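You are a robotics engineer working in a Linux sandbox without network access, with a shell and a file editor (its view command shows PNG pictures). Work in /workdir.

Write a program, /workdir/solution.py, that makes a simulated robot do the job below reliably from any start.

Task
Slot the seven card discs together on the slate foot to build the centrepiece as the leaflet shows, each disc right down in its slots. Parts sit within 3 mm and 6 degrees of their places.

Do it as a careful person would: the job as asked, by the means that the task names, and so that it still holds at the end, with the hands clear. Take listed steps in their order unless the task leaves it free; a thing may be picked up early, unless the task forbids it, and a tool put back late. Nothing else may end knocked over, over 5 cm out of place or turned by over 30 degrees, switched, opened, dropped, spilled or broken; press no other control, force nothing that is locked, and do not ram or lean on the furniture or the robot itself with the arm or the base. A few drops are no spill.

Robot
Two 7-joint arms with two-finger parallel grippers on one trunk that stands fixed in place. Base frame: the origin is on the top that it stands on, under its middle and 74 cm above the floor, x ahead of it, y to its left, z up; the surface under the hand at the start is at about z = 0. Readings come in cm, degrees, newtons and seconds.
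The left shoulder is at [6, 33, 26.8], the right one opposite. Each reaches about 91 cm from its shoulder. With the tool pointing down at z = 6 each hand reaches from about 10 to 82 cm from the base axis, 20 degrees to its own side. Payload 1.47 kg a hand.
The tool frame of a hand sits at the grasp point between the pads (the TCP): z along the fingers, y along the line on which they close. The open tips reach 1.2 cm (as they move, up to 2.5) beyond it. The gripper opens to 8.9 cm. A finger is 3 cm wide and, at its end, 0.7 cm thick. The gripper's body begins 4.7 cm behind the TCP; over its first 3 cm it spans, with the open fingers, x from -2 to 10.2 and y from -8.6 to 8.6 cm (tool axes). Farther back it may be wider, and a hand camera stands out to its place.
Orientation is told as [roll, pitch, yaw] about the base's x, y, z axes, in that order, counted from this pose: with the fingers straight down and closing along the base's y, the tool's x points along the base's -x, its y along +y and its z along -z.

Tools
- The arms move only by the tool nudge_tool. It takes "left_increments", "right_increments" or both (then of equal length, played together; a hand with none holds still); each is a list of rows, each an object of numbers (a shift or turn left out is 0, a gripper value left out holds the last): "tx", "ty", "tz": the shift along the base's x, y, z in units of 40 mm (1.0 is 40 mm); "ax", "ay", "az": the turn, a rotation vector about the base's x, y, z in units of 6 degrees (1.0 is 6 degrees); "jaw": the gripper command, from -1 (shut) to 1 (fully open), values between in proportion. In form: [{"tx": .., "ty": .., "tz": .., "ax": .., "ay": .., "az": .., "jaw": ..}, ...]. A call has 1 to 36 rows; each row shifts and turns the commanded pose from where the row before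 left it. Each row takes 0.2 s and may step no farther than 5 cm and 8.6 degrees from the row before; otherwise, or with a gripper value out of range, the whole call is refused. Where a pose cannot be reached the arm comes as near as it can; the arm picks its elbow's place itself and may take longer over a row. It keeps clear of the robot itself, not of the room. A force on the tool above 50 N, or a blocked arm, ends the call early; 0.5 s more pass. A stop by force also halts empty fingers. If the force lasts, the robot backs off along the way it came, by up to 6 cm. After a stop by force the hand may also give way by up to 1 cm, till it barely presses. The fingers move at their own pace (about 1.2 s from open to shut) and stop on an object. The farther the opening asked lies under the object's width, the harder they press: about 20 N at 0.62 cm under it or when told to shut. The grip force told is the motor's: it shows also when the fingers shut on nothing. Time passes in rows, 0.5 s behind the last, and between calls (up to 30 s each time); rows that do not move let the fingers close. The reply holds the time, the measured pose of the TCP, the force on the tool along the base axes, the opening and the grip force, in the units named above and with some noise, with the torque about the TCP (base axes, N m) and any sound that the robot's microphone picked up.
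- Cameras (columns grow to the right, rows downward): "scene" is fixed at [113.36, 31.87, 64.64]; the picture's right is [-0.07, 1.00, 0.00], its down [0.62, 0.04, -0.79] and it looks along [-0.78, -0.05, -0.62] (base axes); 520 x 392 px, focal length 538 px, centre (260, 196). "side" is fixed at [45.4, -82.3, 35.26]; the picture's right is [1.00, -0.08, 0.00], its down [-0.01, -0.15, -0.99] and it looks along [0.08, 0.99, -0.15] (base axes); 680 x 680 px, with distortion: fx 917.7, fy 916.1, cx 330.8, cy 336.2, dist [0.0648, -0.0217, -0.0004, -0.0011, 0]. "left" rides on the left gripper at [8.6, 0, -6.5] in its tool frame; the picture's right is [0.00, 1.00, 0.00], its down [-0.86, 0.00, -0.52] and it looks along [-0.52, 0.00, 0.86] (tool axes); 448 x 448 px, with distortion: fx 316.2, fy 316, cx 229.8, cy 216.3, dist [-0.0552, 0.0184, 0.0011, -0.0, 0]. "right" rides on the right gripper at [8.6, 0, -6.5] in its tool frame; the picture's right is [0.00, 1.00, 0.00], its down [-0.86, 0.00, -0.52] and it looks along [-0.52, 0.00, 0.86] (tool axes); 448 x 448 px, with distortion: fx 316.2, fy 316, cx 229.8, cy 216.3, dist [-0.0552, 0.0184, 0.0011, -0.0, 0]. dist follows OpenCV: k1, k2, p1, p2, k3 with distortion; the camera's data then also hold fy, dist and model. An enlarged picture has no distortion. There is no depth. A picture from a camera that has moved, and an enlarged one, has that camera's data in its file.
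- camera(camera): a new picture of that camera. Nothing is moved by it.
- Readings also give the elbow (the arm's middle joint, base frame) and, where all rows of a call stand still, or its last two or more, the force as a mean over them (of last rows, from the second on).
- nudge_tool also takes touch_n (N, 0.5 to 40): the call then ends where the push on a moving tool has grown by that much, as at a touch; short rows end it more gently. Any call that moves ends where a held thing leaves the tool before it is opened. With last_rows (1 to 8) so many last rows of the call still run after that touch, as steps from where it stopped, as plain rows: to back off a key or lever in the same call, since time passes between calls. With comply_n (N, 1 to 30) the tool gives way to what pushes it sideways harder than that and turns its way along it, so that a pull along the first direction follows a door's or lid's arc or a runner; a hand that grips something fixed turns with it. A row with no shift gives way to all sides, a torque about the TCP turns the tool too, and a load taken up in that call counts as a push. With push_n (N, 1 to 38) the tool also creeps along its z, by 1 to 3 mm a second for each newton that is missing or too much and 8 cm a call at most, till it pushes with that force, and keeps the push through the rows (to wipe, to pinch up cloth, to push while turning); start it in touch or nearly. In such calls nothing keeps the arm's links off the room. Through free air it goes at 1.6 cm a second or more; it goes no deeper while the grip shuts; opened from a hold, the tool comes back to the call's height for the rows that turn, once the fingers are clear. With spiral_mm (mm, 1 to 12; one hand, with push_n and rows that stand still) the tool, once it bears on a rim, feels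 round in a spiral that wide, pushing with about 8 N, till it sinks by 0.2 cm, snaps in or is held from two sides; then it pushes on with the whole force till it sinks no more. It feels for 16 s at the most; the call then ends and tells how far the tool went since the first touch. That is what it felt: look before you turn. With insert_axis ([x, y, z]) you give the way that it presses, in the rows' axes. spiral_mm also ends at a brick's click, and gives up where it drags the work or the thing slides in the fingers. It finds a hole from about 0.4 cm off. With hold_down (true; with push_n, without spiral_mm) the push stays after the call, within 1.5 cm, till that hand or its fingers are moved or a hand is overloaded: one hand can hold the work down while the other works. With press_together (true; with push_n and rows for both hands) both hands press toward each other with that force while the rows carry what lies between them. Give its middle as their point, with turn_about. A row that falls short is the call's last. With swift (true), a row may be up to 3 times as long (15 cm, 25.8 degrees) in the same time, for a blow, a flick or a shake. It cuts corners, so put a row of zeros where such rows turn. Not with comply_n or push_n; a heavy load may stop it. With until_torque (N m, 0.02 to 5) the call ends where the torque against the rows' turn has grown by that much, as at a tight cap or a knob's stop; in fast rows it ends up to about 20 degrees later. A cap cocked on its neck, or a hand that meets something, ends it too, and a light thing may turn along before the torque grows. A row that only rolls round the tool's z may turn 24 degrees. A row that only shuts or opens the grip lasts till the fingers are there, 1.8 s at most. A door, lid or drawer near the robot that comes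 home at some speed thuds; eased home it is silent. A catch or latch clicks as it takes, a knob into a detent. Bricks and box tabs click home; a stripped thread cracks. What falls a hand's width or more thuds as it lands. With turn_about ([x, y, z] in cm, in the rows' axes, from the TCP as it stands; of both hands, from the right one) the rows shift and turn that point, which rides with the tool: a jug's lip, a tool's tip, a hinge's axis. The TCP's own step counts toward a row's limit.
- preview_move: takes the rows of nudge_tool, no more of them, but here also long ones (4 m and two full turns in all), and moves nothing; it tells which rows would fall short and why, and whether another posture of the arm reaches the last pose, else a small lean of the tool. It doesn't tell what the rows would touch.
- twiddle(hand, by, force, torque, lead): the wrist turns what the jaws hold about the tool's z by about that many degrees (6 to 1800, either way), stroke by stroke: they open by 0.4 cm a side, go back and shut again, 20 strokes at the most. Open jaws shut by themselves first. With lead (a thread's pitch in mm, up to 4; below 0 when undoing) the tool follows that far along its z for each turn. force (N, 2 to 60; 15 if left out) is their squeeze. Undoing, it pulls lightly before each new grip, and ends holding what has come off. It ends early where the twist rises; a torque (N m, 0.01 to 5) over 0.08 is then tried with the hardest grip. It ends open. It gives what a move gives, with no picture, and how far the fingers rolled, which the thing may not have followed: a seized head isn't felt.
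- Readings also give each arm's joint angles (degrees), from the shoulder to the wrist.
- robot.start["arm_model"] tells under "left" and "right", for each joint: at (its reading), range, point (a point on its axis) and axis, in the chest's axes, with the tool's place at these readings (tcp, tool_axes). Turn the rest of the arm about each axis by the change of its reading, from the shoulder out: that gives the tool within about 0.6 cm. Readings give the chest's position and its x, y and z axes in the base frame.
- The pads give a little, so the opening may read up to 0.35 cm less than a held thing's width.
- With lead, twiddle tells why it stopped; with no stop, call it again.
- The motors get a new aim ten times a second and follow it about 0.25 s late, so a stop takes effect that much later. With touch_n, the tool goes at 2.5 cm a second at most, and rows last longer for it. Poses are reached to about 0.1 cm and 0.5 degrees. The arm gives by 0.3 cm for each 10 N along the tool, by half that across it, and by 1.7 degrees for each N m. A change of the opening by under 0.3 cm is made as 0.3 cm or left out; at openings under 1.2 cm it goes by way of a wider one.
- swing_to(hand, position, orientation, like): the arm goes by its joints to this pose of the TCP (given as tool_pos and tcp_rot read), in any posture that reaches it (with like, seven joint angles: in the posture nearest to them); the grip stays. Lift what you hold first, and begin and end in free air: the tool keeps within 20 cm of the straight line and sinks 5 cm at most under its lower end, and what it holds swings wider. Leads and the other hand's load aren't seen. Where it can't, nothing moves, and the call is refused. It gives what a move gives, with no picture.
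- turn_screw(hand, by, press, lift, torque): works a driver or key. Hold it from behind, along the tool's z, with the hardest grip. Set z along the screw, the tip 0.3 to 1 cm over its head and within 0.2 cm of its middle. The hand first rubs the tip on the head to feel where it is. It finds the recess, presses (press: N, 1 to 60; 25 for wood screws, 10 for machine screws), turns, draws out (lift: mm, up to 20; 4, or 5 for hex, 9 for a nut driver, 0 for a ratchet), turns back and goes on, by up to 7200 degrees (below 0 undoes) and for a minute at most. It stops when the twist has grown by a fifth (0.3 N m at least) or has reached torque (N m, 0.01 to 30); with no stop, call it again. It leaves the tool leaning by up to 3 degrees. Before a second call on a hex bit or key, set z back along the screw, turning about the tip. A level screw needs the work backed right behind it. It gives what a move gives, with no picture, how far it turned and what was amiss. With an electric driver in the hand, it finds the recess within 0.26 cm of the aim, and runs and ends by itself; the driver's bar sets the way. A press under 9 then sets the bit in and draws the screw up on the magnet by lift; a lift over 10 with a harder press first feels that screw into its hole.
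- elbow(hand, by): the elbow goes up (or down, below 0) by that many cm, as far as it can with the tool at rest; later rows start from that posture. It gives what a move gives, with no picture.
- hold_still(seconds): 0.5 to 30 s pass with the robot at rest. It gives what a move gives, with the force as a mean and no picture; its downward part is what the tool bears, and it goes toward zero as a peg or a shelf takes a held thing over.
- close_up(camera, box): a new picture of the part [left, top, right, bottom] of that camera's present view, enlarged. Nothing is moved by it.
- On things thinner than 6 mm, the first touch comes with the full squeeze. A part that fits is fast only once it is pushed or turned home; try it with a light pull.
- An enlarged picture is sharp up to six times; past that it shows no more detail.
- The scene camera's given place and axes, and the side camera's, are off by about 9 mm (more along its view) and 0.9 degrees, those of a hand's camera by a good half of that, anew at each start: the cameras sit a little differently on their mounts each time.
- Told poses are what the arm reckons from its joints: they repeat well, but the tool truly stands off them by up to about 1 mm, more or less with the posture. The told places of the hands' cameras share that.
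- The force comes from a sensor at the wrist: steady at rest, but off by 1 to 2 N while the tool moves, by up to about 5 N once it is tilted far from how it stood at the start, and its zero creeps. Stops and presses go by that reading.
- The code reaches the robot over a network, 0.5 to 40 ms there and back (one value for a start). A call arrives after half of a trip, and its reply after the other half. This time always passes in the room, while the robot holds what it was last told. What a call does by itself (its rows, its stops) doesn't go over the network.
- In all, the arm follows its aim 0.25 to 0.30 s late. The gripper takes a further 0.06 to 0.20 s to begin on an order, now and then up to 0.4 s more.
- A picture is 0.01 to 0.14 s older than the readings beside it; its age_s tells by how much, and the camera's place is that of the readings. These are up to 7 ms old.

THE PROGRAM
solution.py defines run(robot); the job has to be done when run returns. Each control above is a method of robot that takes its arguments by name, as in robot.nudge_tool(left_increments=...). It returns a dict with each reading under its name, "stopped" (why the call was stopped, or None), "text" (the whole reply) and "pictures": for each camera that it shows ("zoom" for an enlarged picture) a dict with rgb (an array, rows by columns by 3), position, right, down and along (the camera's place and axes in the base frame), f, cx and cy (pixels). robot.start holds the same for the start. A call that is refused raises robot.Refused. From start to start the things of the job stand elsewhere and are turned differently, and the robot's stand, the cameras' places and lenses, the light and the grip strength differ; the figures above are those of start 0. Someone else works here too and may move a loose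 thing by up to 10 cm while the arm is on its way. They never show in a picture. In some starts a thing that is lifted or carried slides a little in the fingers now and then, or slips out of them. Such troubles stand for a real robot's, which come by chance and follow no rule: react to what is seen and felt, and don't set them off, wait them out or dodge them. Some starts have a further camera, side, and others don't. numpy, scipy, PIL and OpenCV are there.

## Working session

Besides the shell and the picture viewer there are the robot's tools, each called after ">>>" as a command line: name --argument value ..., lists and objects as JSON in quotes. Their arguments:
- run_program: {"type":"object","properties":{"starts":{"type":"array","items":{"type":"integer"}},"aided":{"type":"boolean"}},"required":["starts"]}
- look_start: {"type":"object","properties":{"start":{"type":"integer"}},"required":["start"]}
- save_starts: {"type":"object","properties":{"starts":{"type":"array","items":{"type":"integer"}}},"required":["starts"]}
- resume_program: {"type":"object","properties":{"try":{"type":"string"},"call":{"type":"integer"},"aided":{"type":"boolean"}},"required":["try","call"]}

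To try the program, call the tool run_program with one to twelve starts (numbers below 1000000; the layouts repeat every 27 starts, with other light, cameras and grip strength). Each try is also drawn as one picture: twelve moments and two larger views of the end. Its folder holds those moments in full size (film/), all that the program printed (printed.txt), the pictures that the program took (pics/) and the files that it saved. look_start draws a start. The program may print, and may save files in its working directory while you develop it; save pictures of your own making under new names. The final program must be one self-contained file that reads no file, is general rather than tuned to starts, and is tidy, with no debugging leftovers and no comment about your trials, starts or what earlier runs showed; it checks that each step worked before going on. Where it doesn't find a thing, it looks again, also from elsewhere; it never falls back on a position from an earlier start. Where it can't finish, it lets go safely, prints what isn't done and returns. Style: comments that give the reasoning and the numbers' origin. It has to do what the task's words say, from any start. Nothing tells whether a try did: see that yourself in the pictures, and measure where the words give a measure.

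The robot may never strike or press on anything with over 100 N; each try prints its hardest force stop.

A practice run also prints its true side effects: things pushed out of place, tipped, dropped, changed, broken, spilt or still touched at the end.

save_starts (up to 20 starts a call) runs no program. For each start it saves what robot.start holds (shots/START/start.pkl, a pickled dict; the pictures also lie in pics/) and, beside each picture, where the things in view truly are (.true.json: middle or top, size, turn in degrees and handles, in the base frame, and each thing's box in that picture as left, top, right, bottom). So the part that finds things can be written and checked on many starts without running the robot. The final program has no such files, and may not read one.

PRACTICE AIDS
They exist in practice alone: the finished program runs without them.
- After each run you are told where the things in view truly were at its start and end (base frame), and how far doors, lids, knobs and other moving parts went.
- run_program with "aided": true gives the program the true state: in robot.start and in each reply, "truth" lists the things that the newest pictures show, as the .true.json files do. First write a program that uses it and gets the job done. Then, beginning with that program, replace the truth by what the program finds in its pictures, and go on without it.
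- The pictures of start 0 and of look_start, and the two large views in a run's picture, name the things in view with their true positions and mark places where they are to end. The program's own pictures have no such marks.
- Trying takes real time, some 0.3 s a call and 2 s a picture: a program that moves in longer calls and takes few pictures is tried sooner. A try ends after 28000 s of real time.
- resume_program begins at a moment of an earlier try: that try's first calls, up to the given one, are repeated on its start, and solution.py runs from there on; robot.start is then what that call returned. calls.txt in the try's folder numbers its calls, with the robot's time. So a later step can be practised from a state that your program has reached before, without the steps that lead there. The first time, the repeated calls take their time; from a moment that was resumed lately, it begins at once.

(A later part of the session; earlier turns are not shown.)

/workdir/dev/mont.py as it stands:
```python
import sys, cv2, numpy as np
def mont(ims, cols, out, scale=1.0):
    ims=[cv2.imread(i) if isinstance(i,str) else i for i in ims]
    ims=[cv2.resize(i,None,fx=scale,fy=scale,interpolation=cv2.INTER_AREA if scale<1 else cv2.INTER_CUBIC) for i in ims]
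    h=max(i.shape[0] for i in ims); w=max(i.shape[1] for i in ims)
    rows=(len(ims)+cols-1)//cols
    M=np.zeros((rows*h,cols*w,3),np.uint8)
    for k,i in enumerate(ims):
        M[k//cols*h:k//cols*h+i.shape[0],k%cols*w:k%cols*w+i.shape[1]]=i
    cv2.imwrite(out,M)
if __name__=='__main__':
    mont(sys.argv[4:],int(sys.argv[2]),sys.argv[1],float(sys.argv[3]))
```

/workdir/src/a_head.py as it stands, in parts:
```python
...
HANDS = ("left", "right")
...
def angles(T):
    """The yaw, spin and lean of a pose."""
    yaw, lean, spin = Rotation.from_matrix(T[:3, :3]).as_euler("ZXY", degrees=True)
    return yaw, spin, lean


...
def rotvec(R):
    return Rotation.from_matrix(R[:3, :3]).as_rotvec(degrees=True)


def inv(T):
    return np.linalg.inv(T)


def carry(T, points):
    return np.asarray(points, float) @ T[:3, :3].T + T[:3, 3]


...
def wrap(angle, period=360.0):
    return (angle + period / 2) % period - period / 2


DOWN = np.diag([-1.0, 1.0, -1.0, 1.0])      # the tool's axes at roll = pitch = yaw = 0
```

View /workdir/view/m.png

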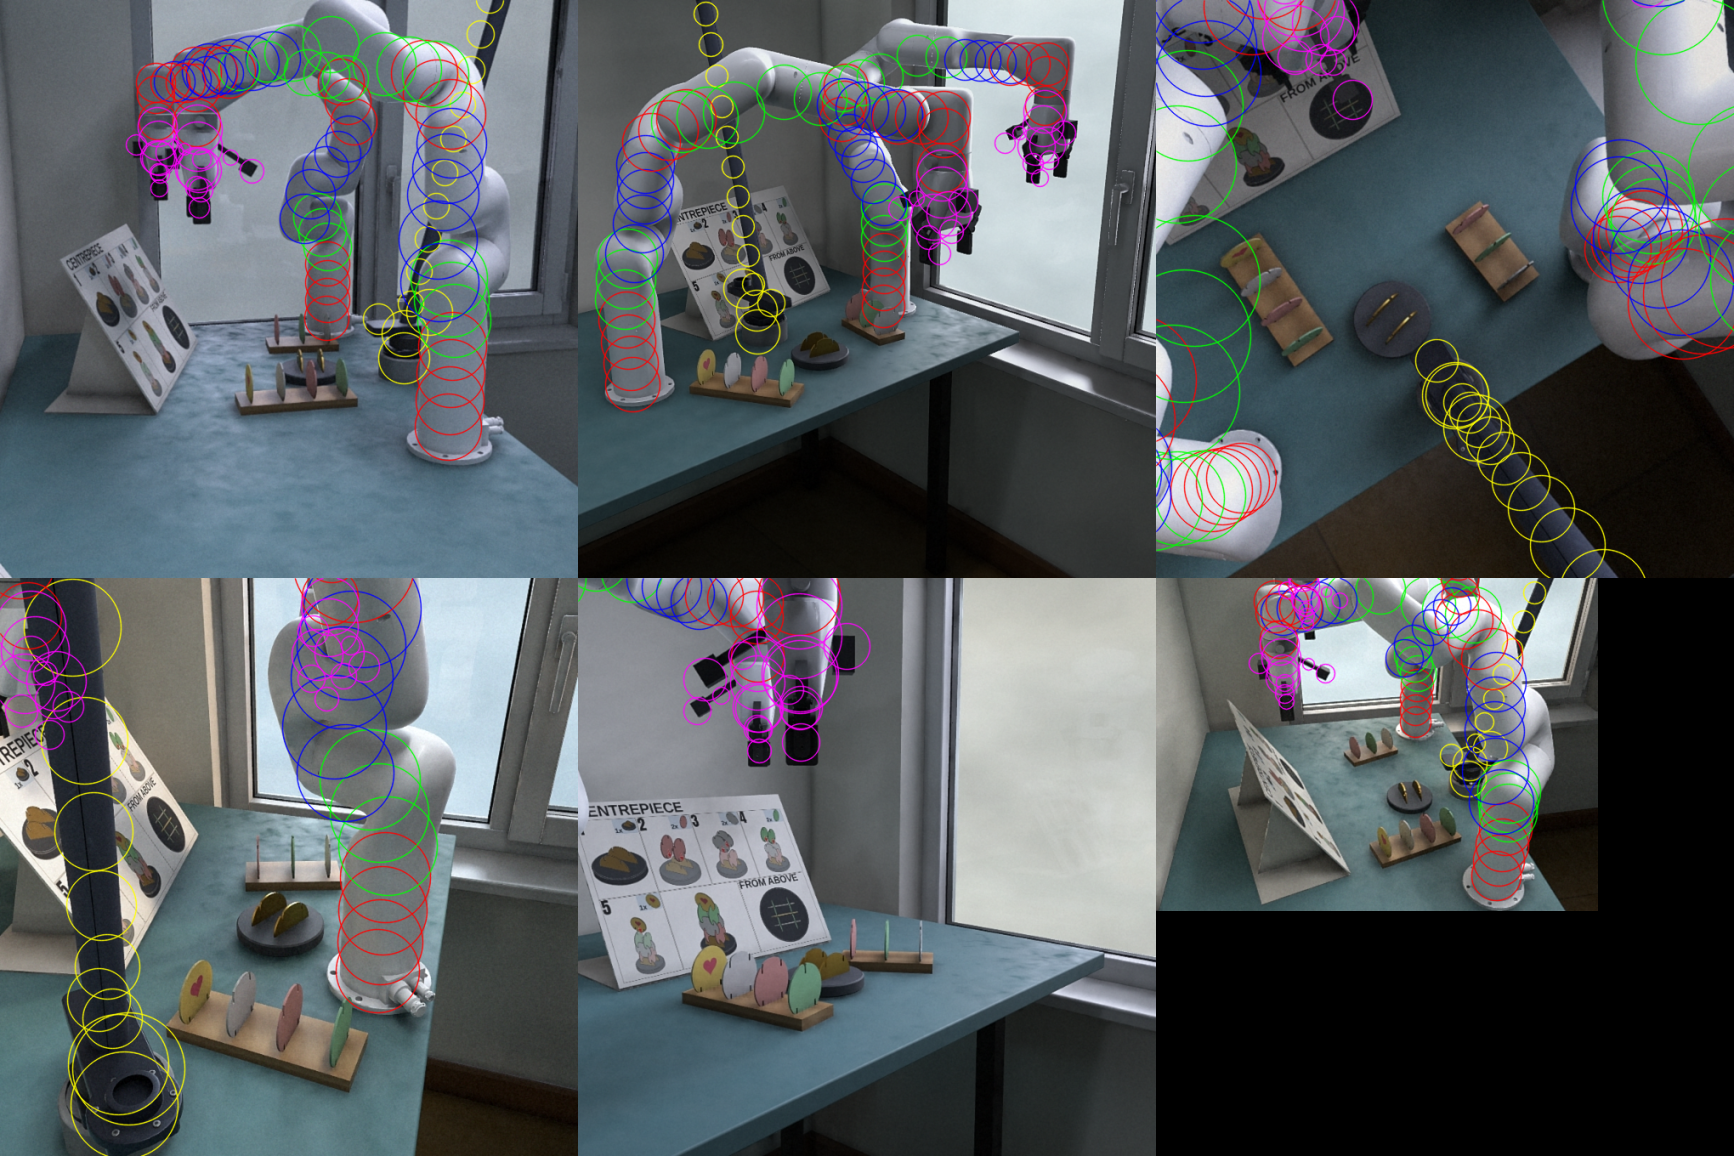

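```bash
cd /workdir; cat > src/c_arm.py <<'E'


# ---------------------------------------------------------------- the arms' geometry

def balls(a, b, radius, count):
    """Spheres (x, y, z, radius) strung from a to b."""
    return [(*p, radius) for p in np.linspace(a, b, count)]


# Points on the seven joint axes and the TCP, from the shoulder, with all joints at zero
# (robot.start["arm_model"] turned back to zero).  Joints 1, 3, 5, 7 then turn about z and
# the others about y; the left arm is the right one's mirror image.
JOINTS = np.array([[0, 0, 0], [0, 0, 0], [0, 0, 29.3], [5.25, 0, 29.3],
                   [-2.5, 0, 63.55], [-2.5, 0, 63.55], [-10.1, 0, 73.25]])
TCP_AT_ZERO = pose(-10.1, 0, 88.24, yaw=180)
# Spheres that cover the column and links 1 to 6 in that posture, sized from side views.
LINK_BALLS = [balls((0, 0, -24), (0, 0, -11), 5.0, 4),
              balls((0, 0, -6), (0, 0, 0), 5.2, 2),
              balls((0, 6, 0), (0, 6, 7), 5.2, 2) + balls((0, 4, 13), (0, 0, 19), 4.8, 2),
              balls((0, 0, 23), (5.25, 0, 29.3), 5.0, 2),
              balls((5.25, -6, 29.3), (1, -5.5, 37), 4.8, 3) + balls((-2.5, -2, 44), (-2.5, 0, 50), 4.5, 2),
              balls((-2.5, 0, 54), (-2.5, 5, 63.5), 4.3, 3),
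              balls((-2.5, 0, 63.5), (-10.1, 0, 63.5), 4.5, 2) + [(-10.1, 0, 69, 4.3)]]
# The same in the tool's frame: gripper body, camera and its stalk, the box opposite, knuckles.
HAND_BALLS = (balls((0, -2, -9), (0, 2, -9), 3.8, 2) + [(0, 0, -14, 4.5)]
              + [(9.7, 0, -7.6, 2.3), (6, 0, -10.5, 1.5), (-4.7, 0, -11, 2.5)]
              + balls((0, -3, -5), (0, 3, -5), 2.2, 2))
# The trunk between the arms, in the base frame: socket, bracket and the mast leaning back.
TRUNK_BALLS = np.array([(0, 0, 3, 5), (0, 0, 8, 4.5), (5.3, 0, 11.3, 2.8), (-5, 0, 12, 4.5)]
                       + balls((-1, 0, 14), (-16, 0, 80), 2.5, 14))


def turn(axis, degrees):
    """Rotation matrices about x, y or z (axis 0, 1, 2) for an array of angles."""
    K = np.cross(np.eye(3), np.eye(3)[axis])
    a = np.radians(degrees)[..., None, None]
    return np.eye(3) + np.sin(a) * K + (1 - np.cos(a)) * (K @ K)


class Arm:
    """Forward and inverse kinematics of one arm, for many postures at once."""

    def __init__(self, model, chest):
        self.low, self.high = np.array(model["range"]).T
        self.shoulder = np.add(chest, model["point"][0])
        self.mirror = np.sign(model["axis"][0][2])
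        self.signs = np.where(np.arange(7) % 2, 1.0, self.mirror)
        self.radii = np.array([b[3] for link in LINK_BALLS + [HAND_BALLS] for b in link])
        self.link = np.array([i for i, link in enumerate(LINK_BALLS + [HAND_BALLS]) for _ in link])

    def frames(self, q):
        """Poses of the column, links 1 to 6 and the tool: (postures, 8, 4, 4)."""
        q = np.atleast_2d(q) * self.signs
        T = np.tile(pose(*self.shoulder), (len(q), 8, 1, 1))
        for i in range(7):
            step = np.tile(np.eye(4), (len(q), 1, 1))
            step[:, :3, :3] = turn(1 if i % 2 else 2, q[:, i])
            step[:, :3, 3] = JOINTS[i] - step[:, :3, :3] @ JOINTS[i]
            T[:, i + 1] = T[:, i] @ step
        T[:, 7] = T[:, 7] @ TCP_AT_ZERO
        return T

    def tool(self, q):
        return self.frames(q)[0, 7]

    def centres(self, frames):
        """Where the covering spheres are: (postures, spheres, 3)."""
        local = np.array([(b[0], b[1] * self.mirror, b[2], 1) for link in LINK_BALLS + [HAND_BALLS] for b in link])
        return np.einsum("nsij,sj->nsi", frames[:, self.link, :3], local)

    def postures(self, T):
        """All postures that put the tool at T, with joint 7 as the free parameter."""
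        q7 = np.arange(-170.0, 171.0, 2.0)
        R6 = (T @ inv(TCP_AT_ZERO))[:3, :3] @ turn(2, -q7)
        wrist = T[:3, 3] - self.shoulder - R6 @ (TCP_AT_ZERO[:3, 3] - JOINTS[4])
        upper, fore = JOINTS[3], JOINTS[4] - JOINTS[3]
        with np.errstate(invalid="ignore"):
            # The wrist's distance from the shoulder fixes the elbow's bend.
            cos = (np.sum(wrist ** 2, 1) - upper @ upper - fore @ fore) / (2 * math.hypot(*upper) * math.hypot(*fore))
            q4 = np.degrees(np.arccos(cos) + math.atan2(upper[0], upper[2]) - math.atan2(fore[0], fore[2]))
            # The line from shoulder to wrist, seen from link 4 and from link 6, gives joints 5 and 6.
            v = turn(1, -q4) @ upper + fore
            w = np.einsum("nji,nj->ni", R6, wrist)
            bend = np.degrees(np.arcsin(-w[:, 1] / v[:, 0]))
        found = []
        for q5 in (bend, wrap(180 - bend)):
            q6 = wrap(np.degrees(np.arctan2(np.cos(np.radians(q5)) * v[:, 0], v[:, 2]) - np.arctan2(w[:, 0], w[:, 2])))
            R3 = R6 @ turn(1, -q6) @ turn(2, -q5) @ turn(1, -q4)
            for s in (1, -1):
                q1 = np.degrees(np.arctan2(s * R3[:, 1, 2], s * R3[:, 0, 2]))
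                q2 = s * np.degrees(np.arccos(np.clip(R3[:, 2, 2], -1, 1)))
                q3 = np.degrees(np.arctan2(s * R3[:, 2, 1], -s * R3[:, 2, 0]))
                found.append(np.c_[q1, q2, q3, q4, q5, q6, q7] * self.signs)
        q = np.vstack(found)
        return q[np.all((q > self.low + 3) & (q < self.high - 3), axis=1)]
E
cat > dev/t1.py <<'E'
exec(open('src/a_head.py').read()); exec(open('src/c_arm.py').read())
import pickle,time
np.set_printoptions(precision=1,suppress=True,linewidth=150)
s=pickle.load(open('shots/3/start.pkl','rb'))
for h in HANDS:
    a=Arm(s['arm_model'][h],s['chest position']); q=np.array(s[h+'_joint angles']); T=a.tool(q); print(T[:3,3],s[h+'_tool_pos'])
    t=time.time(); Q=a.postures(T); print(time.time()-t,len(Q),np.abs(a.frames(Q)[:,7]-T).max(), Q[np.argmin(np.abs(Q-q).sum(1))],q)
a=Arm(s['arm_model']['right'],s['chest position'])
for z in (7,12,24):
  for yaw in (21,111,201,291):
    Q=a.postures(pose(20.8,-27.2,z,yaw)@DOWN); F=a.frames(Q) if len(Q) else None
    if len(Q):
        o=np.argsort(-F[:,4,2,3]*0-a.centres(F)[:,11,2]); print(z,yaw,len(Q),Q[o[0]],a.centres(F)[o[0],11])
    else: print(z,yaw,'none')
E
python3 dev/t1.py
cat > dev/bot1.py <<'E'

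import pickle
np.set_printoptions(precision=3,suppress=True,linewidth=170)
CAM=np.eye(4); CAM[:3,:3]=np.array([[0,1,0],[-.8562,0,-.5167],[-.5167,0,.8562]]).T; CAM[:3,3]=8.65,0,-6.45
class Bot:
    def __init__(s,robot):
        s.r=robot; s.last=robot.start; s.log=[]
        st=robot.start
        am=st.get('arm_model') or pickle.load(open('/workdir/shots/3/start.pkl','rb'))['arm_model']
        s.arm={h:Arm(am[h],st['chest position']) for h in HANDS}
    def pose(s,h):
        T=np.eye(4); T[:3,3]=s.last[h+'_tool_pos']; T[:3,:3]=Rotation.from_euler('xyz',s.last[h+'_tcp_rot'],degrees=True).as_matrix()
        return T@DOWN
    def show(s,h,tag=''):
        l=s.last
        print(tag,'t',l['time'],l[h+'_tool_pos'],l[h+'_tcp_rot'],'F',l[h+'_ft_force'],'M',l[h+'_moment'],'w',l[h+'_gripper_width'],l[h+'_grip_force'],l[h+'_joint angles'],l['stopped'])
    def nudge(s,h,rows,tag='',**k):
        s.last=s.r.nudge_tool(**{h+'_increments':rows},**k); s.show(h,tag); return s.last
    def move(s,h,T,jaw=None,step=3.0,tag='',still=0,**k):
        C=s.pose(h); d=T[:3,3]-C[:3,3]; w=rotvec(T@inv(C))
        n=max(1,math.ceil(np.linalg.norm(d)/step),math.ceil(np.linalg.norm(w)/8))
        row=dict(zip(['tx','ty','tz','ax','ay','az'],map(float,np.r_[d/4/n,w/6/n])))
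        if jaw is not None: row['jaw']=jaw
        s.nudge(h,[row]*n+[{'tx':0}]*still,tag,**k)
    def swing(s,h,T):
        a=s.arm[h];Q=a.postures(T);q0=np.array(s.last[h+'_joint angles'])
        el=a.centres(a.frames(Q))[:,11]
        q=Q[np.argmin(np.abs(Q[:,4])+0.2*np.abs(Q-q0).sum(1)-el[:,2])]
        e=Rotation.from_matrix((T@DOWN)[:3,:3]).as_euler('xyz',degrees=True)
        s.last=s.r.swing_to(hand=h,position=T[:3,3].tolist(),orientation=e.tolist(),like=q.tolist())
        print('want',T[:3,3],e,q); s.show(h,'swing')
    def jaw(s,h,w):
        s.nudge(h,[{'jaw':max(-1,min(1,w/8.9*2-1))}],'jaw')
    def hold(s,h,t):
        s.last=s.r.hold_still(seconds=t); s.show(h,'hold')
    def zoom(s,h,pt,half,tag=''):
        q=carry(inv(s.pose(h)@CAM),pt)
        u=229.8+316.2*q[0]/q[2]; v=216.3+316.2*q[1]/q[2]; r=316.2*half/q[2]
        box=[max(0,u-r),max(0,v-r),min(448,u+r),min(448,v+r)]
        z=s.r.close_up(camera=h,box=[int(b) for b in box])
        s.log.append(dict(tag=tag,hand=h,pic=z['pictures']['zoom'],read={k:v for k,v in s.last.items() if k!='pictures'},box=box)); return z
    def full(s,h,tag=''):
        z=s.r.camera(camera=h)
        s.log.append(dict(tag=tag,hand=h,pic=z['pictures'][h],read={k:v for k,v in s.last.items() if k!='pictures'})); return z
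    def save(s): pickle.dump(s.log,open('log.pkl','wb'))
E
cat src/a_head.py src/c_arm.py dev/bot1.py > solution.py; cat >> solution.py <<'E'
def run(robot):
    b=Bot(robot); h='left'
    foot=np.array([45.7,20.3,2.8])
    b.move(h,pose(42,28,34)@DOWN)
    b.swing(h,pose(45.7,20.3,30,-60)@DOWN); print(b.last['text'])
    for k in range(3): b.hold(h,0.5)
    for yaw,off,z,tilt in ((-60,0,11,0),(-105,0,11,0),(-150,0,11,0),(-195,0,11,0),(-240,0,11,0),(-240,-5,9,-20),(-60,-5,9,-20)):
        T=pose(*foot[:2],z,yaw)@pose(off,0,0,spin=tilt)@DOWN
        b.swing(h,T); b.hold(h,1.0)
        b.zoom(h,foot,6.5,'foot'); b.zoom(h,foot+[0,0,1.5],4,'foot')
    b.swing(h,pose(45.7,20.3,22,-150)@DOWN)
    d=np.array([64.0,29.3,4.2])
    for yaw,off,z in ((-153,(0,0),14),(-108,(-2,0),14),(-198,(-2,0),14),(-63,(-2,0),14),(-243,(-2,0),14)):
        T=pose(*d[:2],z,yaw)@pose(*off)@DOWN
        b.swing(h,T); b.hold(h,1.0)
        b.zoom(h,d,9.5,'rack'); b.zoom(h,d,4,'rack')
    # settle behaviour
    T=pose(55,25,15,-153)@DOWN
    b.move(h,T,tag='mv')
    for k in range(3): b.hold(h,0.5)
    for k in range(3): b.nudge(h,[{'tx':0}],'zero')
    for k in range(5): b.nudge(h,[{'tx':0.005}],'0.02')
    for k in range(4): b.move(h,T,tag='corr',still=2)
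    b.save()
E

```

```text
[42.3 50.3 31.4] [42.35, 50.23, 31.4]
0.0012590885162353516 175 8.526512829121202e-14 [-62.3 -18.1  31.9 118.2   9.3  77.4 146. ] [-59.1 -17.5  29.2 118.2   8.3  77.2 146.9]
[46.3 -2.1 32.3] [46.22, -2.04, 32.3]
0.0009307861328125 116 5.684341886080802e-14 [  31.8    5.6    6.    94.7   -0.6   79.7 -142. ] [  26.8    5.7   11.4   94.7   -1.1   79.7 -141.6]
7 21 170 [-135.4   13.7  161.   160.7  171.8  -32.5   12. ] [  5.7 -35.7  56.4]
7 111 154 [-135.4   13.7  161.   160.7  171.8  -32.5  -78. ] [  5.7 -35.7  56.4]
7 201 170 [-135.4   13.7  161.   160.7  171.8  -32.5 -168. ] [  5.7 -35.7  56.4]
7 291 154 [-135.4   13.7  161.   160.7  171.8  -32.5  102. ] [  5.7 -35.7  56.4]
12 21 196 [   0.9  -22.6   15.2  157.8 -171.7  -44.4  -12. ] [ -0.6 -31.7  55.8]
12 111 182 [   0.9  -22.6   15.2  157.8 -171.7  -44.4 -102. ] [ -0.6 -31.7  55.8]
12 201 196 [   0.9  -22.6   15.2  157.8 -171.7  -44.4  168. ] [ -0.6 -31.7  55.8]
12 291 182 [   0.9  -22.6   15.2  157.8 -171.7  -44.4   78. ] [ -0.6 -31.7  55.8]
24 21 285 [-134.2   33.9  165.7  144.5  171.5  -68.8   16. ] [ -1.5 -42.6  54. ]
24 111 283 [-134.2   33.9  165.7  144.5  171.5  -68.8  -74. ] [ -1.5 -42.6  54. ]
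24 201 294 [  45.8  -33.9  -14.3  144.5  171.5  -68.8 -164. ] [ -1.5 -42.6  54. ]
24 291 284 [-134.2   33.9  165.7  144.5  171.5  -68.8  106. ] [ -1.5 -42.6  54. ]
```

>>> run_program --starts '[3]'

```text
start 3: the program ran to its end; ended at 72 s after 70 calls; force stops 0; side effects: none; picture: runs/005_start3/film.png
truly, at the start (base frame, cm): slate foot middle [45.7, 20.3, 2.8], turned 30.0 degrees; slotted disc middle [29.8, 9.4, 4.2], turned 65.0 degrees; slotted disc middle [61.6, 34.2, 4.2], turned 27.0 degrees; slotted disc middle [24.8, 11.7, 4.2], turned 65.0 degrees; slotted disc middle [66.5, 24.4, 4.2], turned 27.0 degrees; slotted disc middle [34.8, 7.0, 4.2], turned 65.0 degrees; slotted disc middle [64.0, 29.3, 4.2], turned 27.0 degrees; slotted disc middle [19.9, 14.0, 4.2], turned 65.0 degrees; leaflet middle [34.6, 47.2, 13.3], turned 46.0 degrees; disc rack middle [27.4, 10.6, 0.8], turned 65.0 degrees; disc rack middle [64.1, 29.4, 0.8], turned 27.0 degrees
truly, at the end (base frame, cm): slate foot middle [45.7, 20.3, 2.8], turned 30.0 degrees; slotted disc middle [29.8, 9.4, 4.2], turned 65.0 degrees; slotted disc middle [61.6, 34.2, 4.2], turned 27.0 degrees; slotted disc middle [24.8, 11.7, 4.2], turned 65.0 degrees; slotted disc middle [66.5, 24.4, 4.2], turned 27.0 degrees; slotted disc middle [34.8, 7.0, 4.2], turned 65.0 degrees; slotted disc middle [64.0, 29.3, 4.2], turned 27.0 degrees; slotted disc middle [19.9, 14.0, 4.2], turned 65.0 degrees; disc rack middle [64.1, 29.4, 0.8], turned 27.0 degrees; leaflet middle [34.6, 47.2, 13.3], turned 46.0 degrees; disc rack middle [27.4, 10.6, 0.8], turned 65.0 degrees
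 w 8.88 0.1 [5.0, 28.2, 0.5, 93.6, -0.4, 58.4, -57.3] None
mv t 58.2 [54.94, 25.0, 15.02] [0.0, 0.3, -153.0] F [0.1, 0.2, -0.2] M [-0.03, 0.0, 0.0] w 8.88 0.0 [18.9, 10.0, -9.9, 118.3, 1.9, 51.6, 34.9] None
hold t 59.2 [54.97, 24.97, 15.01] [-0.1, 0.2, -153.2] F [0.0, 0.3, 0.0] M [-0.03, 0.0, 0.0] w 8.88 0.1 [18.9, 10.1, -9.9, 118.2, 2.0, 51.7, 34.7] None
hold t 60.2 [54.97, 24.97, 15.01] [-0.1, 0.2, -153.2] F [0.1, 0.3, -0.3] M [-0.03, 0.0, 0.0] w 8.88 0.1 [18.9, 10.1, -9.9, 118.2, 2.0, 51.7, 34.7] None
hold t 61.3 [54.97, 24.97, 15.01] [-0.1, 0.2, -153.2] F [-0.1, 0.3, -0.1] M [-0.04, -0.02, 0.0] w 8.88 0.1 [18.9, 10.1, -9.9, 118.2, 2.0, 51.7, 34.7] None
zero t 62.0 [54.97, 24.97, 15.01] [-0.1, 0.2, -153.2] F [0.1, 0.3, 0.0] M [-0.04, 0.01, 0.0] w 8.88 0.1 [18.9, 10.1, -9.9, 118.2, 2.0, 51.7, 34.7] None
zero t 62.8 [54.97, 24.97, 15.01] [-0.1, 0.2, -153.2] F [0.1, 0.3, -0.1] M [-0.04, 0.0, 0.0] w 8.88 0.1 [18.9, 10.1, -9.9, 118.2, 2.0, 51.7, 34.7] None
zero t 63.5 [54.97, 24.97, 15.01] [-0.1, 0.2, -153.2] F [0.1, 0.3, 0.0] M [-0.03, 0.01, 0.0] w 8.88 0.0 [18.9, 10.1, -9.9, 118.2, 2.0, 51.7, 34.7] None
0.02 t 64.3 [54.97, 24.97, 15.01] [-0.1, 0.2, -153.2] F [0.1, 0.1, -0.3] M [-0.02, 0.01, 0.0] w 8.88 0.1 [18.9, 10.1, -9.9, 118.2, 2.0, 51.7, 34.7] None
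0.02 t 65.0 [54.97, 24.97, 15.01] [-0.1, 0.2, -153.2] F [0.0, 0.2, -0.1] M [-0.02, -0.01, 0.0] w 8.88 0.0 [18.9, 10.1, -9.9, 118.2, 2.0, 51.7, 34.7] None
0.02 t 65.8 [54.97, 24.97, 15.01] [-0.1, 0.2, -153.2] F [0.1, 0.3, -0.2] M [-0.04, 0.0, 0.0] w 8.88 0.1 [18.9, 10.1, -9.9, 118.2, 2.0, 51.7, 34.7] None
0.02 t 66.5 [54.97, 24.97, 15.01] [-0.1, 0.2, -153.2] F [0.2, 0.2, -0.2] M [-0.03, 0.03, 0.0] w 8.88 0.1 [18.9, 10.1, -9.9, 118.2, 2.0, 51.7, 34.7] None
0.02 t 67.3 [55.08, 24.97, 14.99] [-0.1, 0.2, -153.2] F [0.0, 0.2, 0.0] M [-0.03, -0.01, 0.0] w 8.88 0.0 [18.8, 10.3, -9.9, 118.0, 2.0, 51.8, 34.7] None
corr t 68.5 [54.98, 25.05, 15.0] [-0.1, 0.2, -153.2] F [0.0, 0.0, 0.1] M [0.0, -0.01, 0.01] w 8.88 0.1 [18.8, 10.1, -9.9, 118.2, 2.0, 51.7, 34.6] None
corr t 69.6 [54.97, 24.97, 14.98] [0.1, -0.5, -152.7] F [-0.1, 0.2, 0.2] M [-0.03, -0.02, -0.01] w 8.88 0.1 [18.6, 10.5, -9.9, 117.7, 2.7, 52.4, 34.5] None
corr t 70.8 [54.97, 25.01, 14.97] [-0.1, 0.2, -152.7] F [-0.1, 0.1, 0.1] M [0.0, -0.02, 0.01] w 8.88 0.2 [18.8, 10.2, -9.9, 118.2, 2.0, 51.7, 35.1] None
corr t 71.9 [54.98, 25.0, 14.97] [-0.1, 0.2, -153.2] F [-0.2, 0.3, 0.1] M [-0.03, -0.04, 0.01] w 8.88 0.0 [18.8, 10.2, -9.9, 118.2, 2.0, 51.7, 34.6] None
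```

```bash
cd /workdir; grep -v '^\(left\|right\|chest\)' runs/005_start3/printed.txt | head -48 | cut -c1-175; python3 dev/mont.py view/m.png 6 0.62 $(ls runs/005_start3/pics/*zoom.png)
```

```text
 t 2.2 [42.03, 27.93, 34.01] [0.2, -0.1, 0.0] F [0.0, -0.2, 0.0] M [0.03, 0.0, 0.01] w 8.88 0.0 [-47.0, -32.3, 41.0, 119.6, 20.4, 86.1, 167.9] None
want [45.7 20.3 30. ] [  0.   0. -60.] [-29.243 -16.621  41.336 117.566  11.261  75.342 128.   ]
swing t 3.7 [45.72, 20.27, 30.0] [-0.1, 0.3, -60.2] F [-0.2, 0.0, 0.1] M [0.0, -0.02, 0.01] w 8.88 0.0 [-30.7, -16.7, 42.7, 117.3, 11.4, 75.7, 127.6] None
time: 3.7
hold t 4.8 [45.71, 20.29, 29.98] [-0.1, 0.2, -60.0] F [-0.1, 0.2, -0.1] M [-0.03, -0.02, -0.01] w 8.88 0.1 [-30.8, -16.8, 42.7, 117.4, 11.5, 75.6, 127.8] None
hold t 5.8 [45.72, 20.29, 29.98] [-0.1, 0.2, -60.0] F [0.1, 0.2, -0.1] M [-0.03, 0.01, 0.0] w 8.88 0.1 [-30.8, -16.8, 42.7, 117.4, 11.5, 75.6, 127.8] None
hold t 6.8 [45.72, 20.29, 29.98] [-0.1, 0.2, -60.0] F [0.1, 0.3, -0.1] M [-0.05, 0.01, -0.01] w 8.88 0.1 [-30.8, -16.8, 42.7, 117.4, 11.5, 75.6, 127.8] None
want [45.7 20.3 11. ] [  0.   0. -60.] [ -7.858   0.516  25.609 137.733  -0.335  41.802 138.   ]
swing t 8.2 [45.63, 20.35, 10.91] [0.1, 0.0, -60.1] F [0.2, 0.0, -0.2] M [0.0, 0.02, 0.0] w 8.88 0.1 [-12.5, 0.5, 30.3, 138.0, -0.5, 41.5, 137.9] None
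hold t 9.8 [45.67, 20.34, 10.97] [0.2, -0.1, -60.1] F [-0.1, -0.1, -0.2] M [0.03, -0.03, 0.01] w 8.88 0.1 [-12.5, 0.3, 30.3, 138.0, -0.4, 41.5, 137.9] None
want [45.7 20.3 11. ] [   0.    0. -105.] [-49.443   1.204  67.207 137.729  -1.665  41.817  94.   ]
swing t 11.5 [45.66, 20.31, 11.06] [0.0, 0.0, -104.9] F [0.1, 0.1, 0.0] M [-0.01, 0.0, 0.01] w 8.88 0.0 [-12.0, 0.4, 29.8, 137.8, -0.3, 41.8, 93.0] None
hold t 13.0 [45.65, 20.31, 11.05] [0.0, 0.0, -104.8] F [-0.1, 0.2, -0.2] M [-0.04, -0.03, 0.0] w 8.88 0.1 [-12.0, 0.4, 29.8, 137.8, -0.3, 41.8, 93.2] None
want [45.7 20.3 11. ] [   0.    0. -150.] [ -7.858   0.516  25.609 137.733  -0.335  41.802  48.   ]
swing t 14.7 [45.69, 20.31, 10.95] [-0.1, 0.0, -150.1] F [-0.1, -0.3, 0.1] M [0.06, -0.03, 0.0] w 8.88 0.1 [-11.5, 0.6, 29.3, 137.7, -0.6, 41.8, 48.1] None
hold t 16.2 [45.68, 20.31, 10.94] [-0.1, 0.0, -150.0] F [0.1, -0.2, 0.0] M [0.04, 0.01, 0.0] w 8.88 0.1 [-11.6, 0.6, 29.3, 137.7, -0.6, 41.8, 48.3] None
want [45.7 20.3 11. ] [  0.   0. 165.] [-49.443   1.204  67.207 137.729  -1.665  41.817   4.   ]
swing t 17.9 [45.69, 20.29, 11.02] [0.0, 0.3, 165.0] F [0.0, 0.1, -0.2] M [0.0, -0.01, 0.0] w 8.88 0.1 [-11.2, 0.3, 29.0, 138.0, -0.2, 41.4, 2.9] None
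hold t 19.5 [45.69, 20.28, 11.04] [0.0, 0.3, 165.2] F [-0.1, 0.2, -0.3] M [-0.01, -0.04, 0.01] w 8.88 0.0 [-11.2, 0.3, 29.0, 138.0, -0.2, 41.5, 3.0] None
want [45.7 20.3 11. ] [  0.   0. 120.] [ -7.858   0.516  25.609 137.733  -0.335  41.802 -42.   ]
swing t 21.2 [45.69, 20.26, 11.02] [0.0, 0.1, 120.0] F [0.0, 0.1, 0.1] M [0.0, 0.01, 0.01] w 8.88 0.1 [-10.8, 0.4, 28.5, 137.9, -0.2, 41.7, -42.1] None
hold t 22.7 [45.68, 20.27, 11.02] [0.0, 0.1, 120.1] F [-0.1, 0.0, -0.1] M [0.01, -0.01, 0.0] w 8.88 0.0 [-10.8, 0.4, 28.5, 137.9, -0.2, 41.7, -42.0] None
want [48.2  15.97  9.  ] [ -0. -20. 120.] [ 51.698  22.335 -26.917 113.536  -1.55   62.938 -34.   ]
swing t 24.7 [48.23, 15.96, 9.03] [0.3, -20.0, 119.9] F [0.0, 0.0, -0.1] M [0.01, -0.02, 0.01] w 8.88 0.2 [51.2, 22.3, -26.5, 113.4, -1.4, 63.1, -34.2] None
hold t 26.2 [48.2, 15.96, 9.0] [0.3, -20.0, 119.8] F [-0.1, 0.1, -0.2] M [0.0, -0.02, 0.01] w 8.88 0.1 [51.1, 22.3, -26.4, 113.5, -1.5, 63.1, -34.2] None
want [43.2  24.63  9.  ] [  0. -20. -60.] [ 69.735 -17.74  -65.905 156.862   1.405  19.303 122.   ]
swing t 30.1 [43.18, 24.64, 8.98] [0.0, -19.8, -60.1] F [-0.1, 0.3, 0.3] M [-0.02, -0.03, 0.0] w 8.88 0.1 [67.7, -16.3, -63.0, 156.7, 5.5, 19.5, 119.0] None
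hold t 31.6 [43.2, 24.65, 8.99] [0.1, -19.8, -60.2] F [-0.2, 0.4, 0.2] M [-0.04, -0.03, 0.0] w 8.88 0.0 [67.7, -16.2, -63.0, 156.7, 5.5, 19.6, 118.9] None
want [45.7 20.3 22. ] [   0.    0. -150.] [ 63.589 -13.089 -43.184 128.292 -10.137  61.708  56.   ]
swing t 33.6 [45.68, 20.33, 22.03] [0.2, 0.0, -149.9] F [0.1, -0.1, 0.1] M [0.02, 0.01, 0.0] w 8.88 0.0 [64.3, -13.6, -43.8, 128.5, -10.5, 61.6, 56.4] None
want [64.  29.3 14. ] [   0.    0. -153.] [ 5.313 26.043 -1.955 96.933  1.023 57.041 30.   ]
swing t 35.5 [64.04, 29.28, 13.99] [0.1, -0.1, -153.0] F [-0.1, 0.1, 0.0] M [-0.02, -0.03, 0.0] w 8.88 0.0 [5.5, 26.2, -2.2, 96.8, 1.3, 57.1, 29.8] None
hold t 37.1 [64.01, 29.28, 13.99] [0.0, 0.0, -153.0] F [-0.1, 0.0, 0.1] M [0.0, -0.02, -0.01] w 8.88 0.0 [5.6, 26.1, -2.4, 97.0, 1.3, 57.0, 29.9] None
want [64.618 31.202 14.   ] [   0.    0. -108.] [ 1.197 27.028  0.681 95.401 -0.366 57.573 74.   ]
swing t 38.8 [64.59, 31.24, 13.98] [0.1, 0.1, -108.0] F [-0.2, -0.1, -0.1] M [0.01, -0.04, 0.01] w 8.88 0.1 [2.1, 26.8, -0.5, 95.8, 0.2, 57.2, 73.6] None
hold t 40.3 [64.59, 31.23, 13.98] [0.1, 0.1, -108.1] F [-0.1, -0.2, -0.3] M [0.02, -0.03, 0.01] w 8.88 0.1 [2.1, 26.8, -0.5, 95.8, 0.2, 57.2, 73.5] None
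want [65.902 28.682 14.   ] [  0.   0. 162.] [  4.429  29.758  -0.369  91.146   0.213  59.097 -14.   ]
swing t 42.9 [65.94, 28.65, 14.04] [-0.1, -0.1, 162.1] F [-0.1, 0.0, 0.1] M [-0.01, -0.03, 0.0] w 8.88 0.0 [4.3, 29.8, -0.1, 91.0, -0.1, 59.2, -13.7] None
hold t 44.4 [65.91, 28.69, 14.0] [-0.1, -0.1, 162.2] F [-0.2, 0.1, 0.0] M [-0.02, -0.04, 0.0] w 8.88 0.0 [4.3, 29.8, -0.2, 91.0, -0.1, 59.2, -13.6] None
want [63.092 31.082 14.   ] [  0.   0. -63.] [  4.42   24.207  -2.879  99.748   1.422  56.08  118.   ]
swing t 47.8 [63.06, 31.11, 14.0] [0.2, -0.2, -63.2] F [0.1, 0.1, 0.2] M [-0.01, 0.0, -0.01] w 8.88 0.1 [6.1, 24.1, -4.8, 100.1, 2.4, 55.7, 117.1] None
hold t 49.3 [63.07, 31.11, 14.0] [0.2, -0.1, -63.3] F [0.0, 0.1, 0.0] M [0.0, -0.01, 0.0] w 8.88 0.1 [6.0, 24.1, -4.8, 100.1, 2.4, 55.7, 117.0] None
want [64.908 27.518 14.   ] [  0.   0. 117.] [  6.095  28.019  -0.932  93.868   0.516  58.117 -58.   ]
swing t 53.6 [64.94, 27.47, 14.02] [0.1, -0.1, 117.0] F [0.0, 0.2, 0.1] M [-0.02, -0.02, 0.0] w 8.88 0.1 [4.9, 28.2, 0.5, 93.6, -0.4, 58.4, -57.3] None
hold t 55.1 [64.94, 27.47, 14.02] [0.1, -0.1, 117.1] F [-0.2, 0.1, 0.1] M [0.0, -0.05, 0.0] w 8.88 0.1 [5.0, 28.2, 0.5, 93.6, -0.4, 58.4, -57.3] None
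mv t 58.2 [54.94, 25.0, 15.02] [0.0, 0.3, -153.0] F [0.1, 0.2, -0.2] M [-0.03, 0.0, 0.0] w 8.88 0.0 [18.9, 10.0, -9.9, 118.3, 1.9, 51.6, 34.9] None
hold t 59.2 [54.97, 24.97, 15.01] [-0.1, 0.2, -153.2] F [0.0, 0.3, 0.0] M [-0.03, 0.0, 0.0] w 8.88 0.1 [18.9, 10.1, -9.9, 118.2, 2.0, 51.7, 34.7] None
hold t 60.2 [54.97, 24.97, 15.01] [-0.1, 0.2, -153.2] F [0.1, 0.3, -0.3] M [-0.03, 0.0, 0.0] w 8.88 0.1 [18.9, 10.1, -9.9, 118.2, 2.0, 51.7, 34.7] None
```

View /workdir/view/m.png

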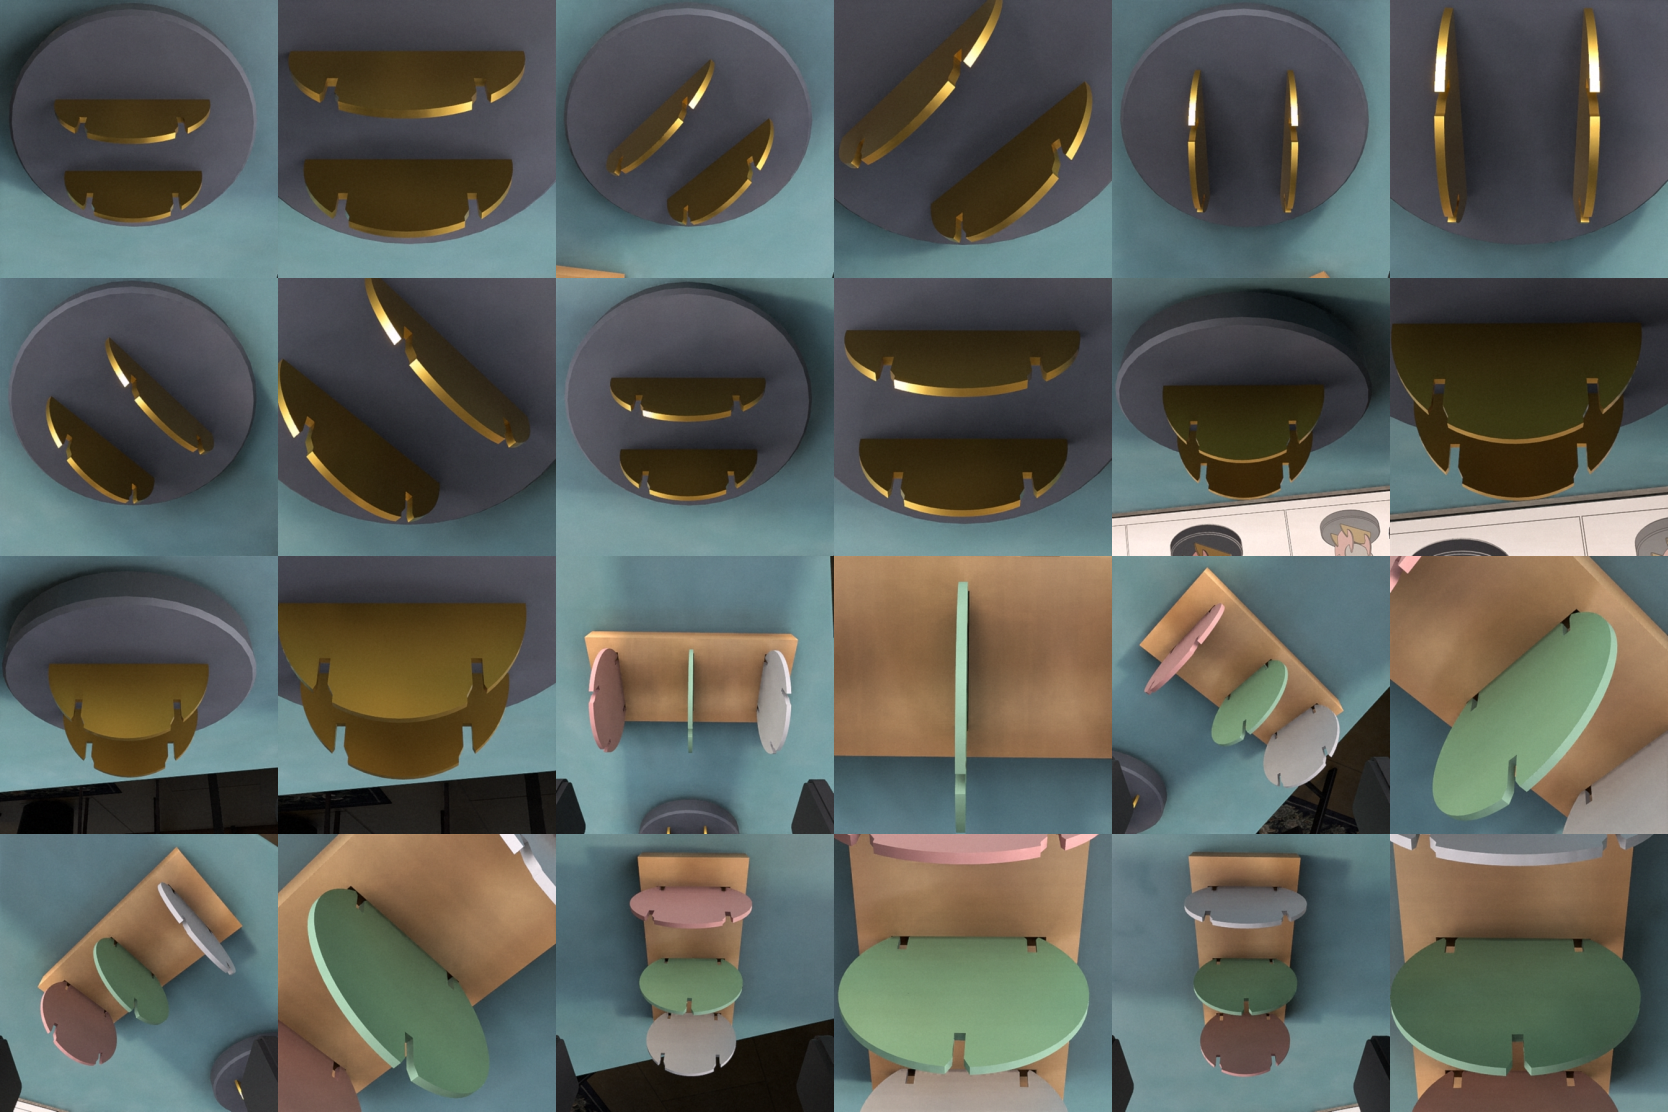

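```bash
cd /workdir; cat > dev/t2.py <<'E'
exec(open('src/a_head.py').read())
import pickle
np.set_printoptions(precision=3,suppress=True,linewidth=150)
L=pickle.load(open('runs/005_start3/log.pkl','rb'))
for e in L[::2]:
    h=e['hand'];r=e['read'];pic=e['pic']; C=np.array([pic['right'],pic['down'],pic['along']]).T
    Rt=Rotation.from_euler('xyz',r[h+'_tcp_rot'],degrees=True).as_matrix()@np.diag([-1,1,-1])
    print(Rt.T@(pic['position']-r[h+'_tool_pos']),(Rt.T@C)[:,2]*1000,(Rt.T@C)[:,0]*1000,e['box'][0]//1,pic['f'],pic['cx'],pic['cy'])
# rectify the face-on view of the held disc
L=pickle.load(open('runs/004_start3/log.pkl','rb'))
e=[e for e in L if e['tag']=='face'][1]; pic=e['pic']; A=np.array([pic['right'],pic['down'],pic['along']])
g=np.mgrid[-400:400,-400:400]/100.
P=np.stack([45+g[1],np.full_like(g[0],14.95),19.3-g[0]],-1)
q=(P-pic['position'])@A.T
im=cv2.remap(pic['rgb'][:,:,::-1],(pic['cx']+pic['f']*q[...,0]/q[...,2]).astype('f4'),(pic['cy']+pic['f']*q[...,1]/q[...,2]).astype('f4'),cv2.INTER_CUBIC)
for k in range(0,800,100): cv2.line(im,(k,0),(k,800),(0,255,0),1);cv2.line(im,(0,k),(800,k),(0,255,0),1)
L=pickle.load(open('runs/005_start3/log.pkl','rb'))
pic=L[13]['pic']; A=np.array([pic['right'],pic['down'],pic['along']])
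P=carry(pose(45.7,20.3,2,30),np.stack([g[1],np.full_like(g[0],2.0),-g[0]],-1))
q=(P-pic['position'])@A.T
im2=cv2.remap(pic['rgb'][:,:,::-1],(pic['cx']+pic['f']*q[...,0]/q[...,2]).astype('f4'),(pic['cy']+pic['f']*q[...,1]/q[...,2]).astype('f4'),cv2.INTER_CUBIC)
for k in range(0,800,100): cv2.line(im2,(k,0),(k,800),(0,255,0),1);cv2.line(im2,(0,k),(800,k),(0,255,0),1)
cv2.imwrite('view/m.png',np.hstack([im,im2]))
E
python3 dev/t2.py
```

```text
[ 8.669 -0.027 -6.495] [-516.301    0.57   856.41 ] [  -0.942 1000.054   -1.108] 108.0 576.0 225.4 229.5
[ 8.635 -0.006 -6.5  ] [-515.501    0.396  857.   ] [  -0.98  1000.028   -1.1  ] 110.0 578.2 222.6 231.4
[ 8.602 -0.01  -6.48 ] [-515.566   -1.718  856.804] [ -0.434 999.956   1.755] 109.0 575.8 223.6 230.5
[ 8.596 -0.007 -6.465] [-517.273   -1.46   855.803] [ -1.615 999.988   0.792] 108.0 578.4 226.4 230.5
[ 8.591  0.015 -6.485] [-517.593   -1.189  855.598] [  -0.396 1000.059    1.199] 108.0 576.0 226.3 230.5
[ 8.574  0.014 -6.462] [-517.29     0.19   855.849] [   0.657 1000.008    0.208] 113.0 602.3 226.5 141.6
[ 8.634  0.026 -6.509] [-516.124   -0.728  856.571] [ -1.764 999.945  -0.277] 114.0 600.8 224.5 140.9
[ 8.618 -0.042 -6.47 ] [-516.277   -0.207  856.5  ] [  0.011 999.998   0.2  ] 65.0 420.6 225.7 249.3
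[ 8.639 -0.052 -6.465] [-516.112    0.272  856.602] [ -0.56  999.96   -0.756] 75.0 447.6 224.3 206.3
[ 8.581 -0.008 -6.465] [-516.892   -2.006  856.008] [  -0.293 1000.07     1.955] 75.0 447.6 224.3 207.8
[ 8.656  0.016 -6.465] [-516.835   -0.184  856.108] [ -1.244 999.978  -0.607] 74.0 446.2 225.1 207.9
[ 8.611  0.02  -6.455] [-518.324   -1.829  855.204] [ -0.929 999.958   1.647] 75.0 449.1 225.1 207.0
```

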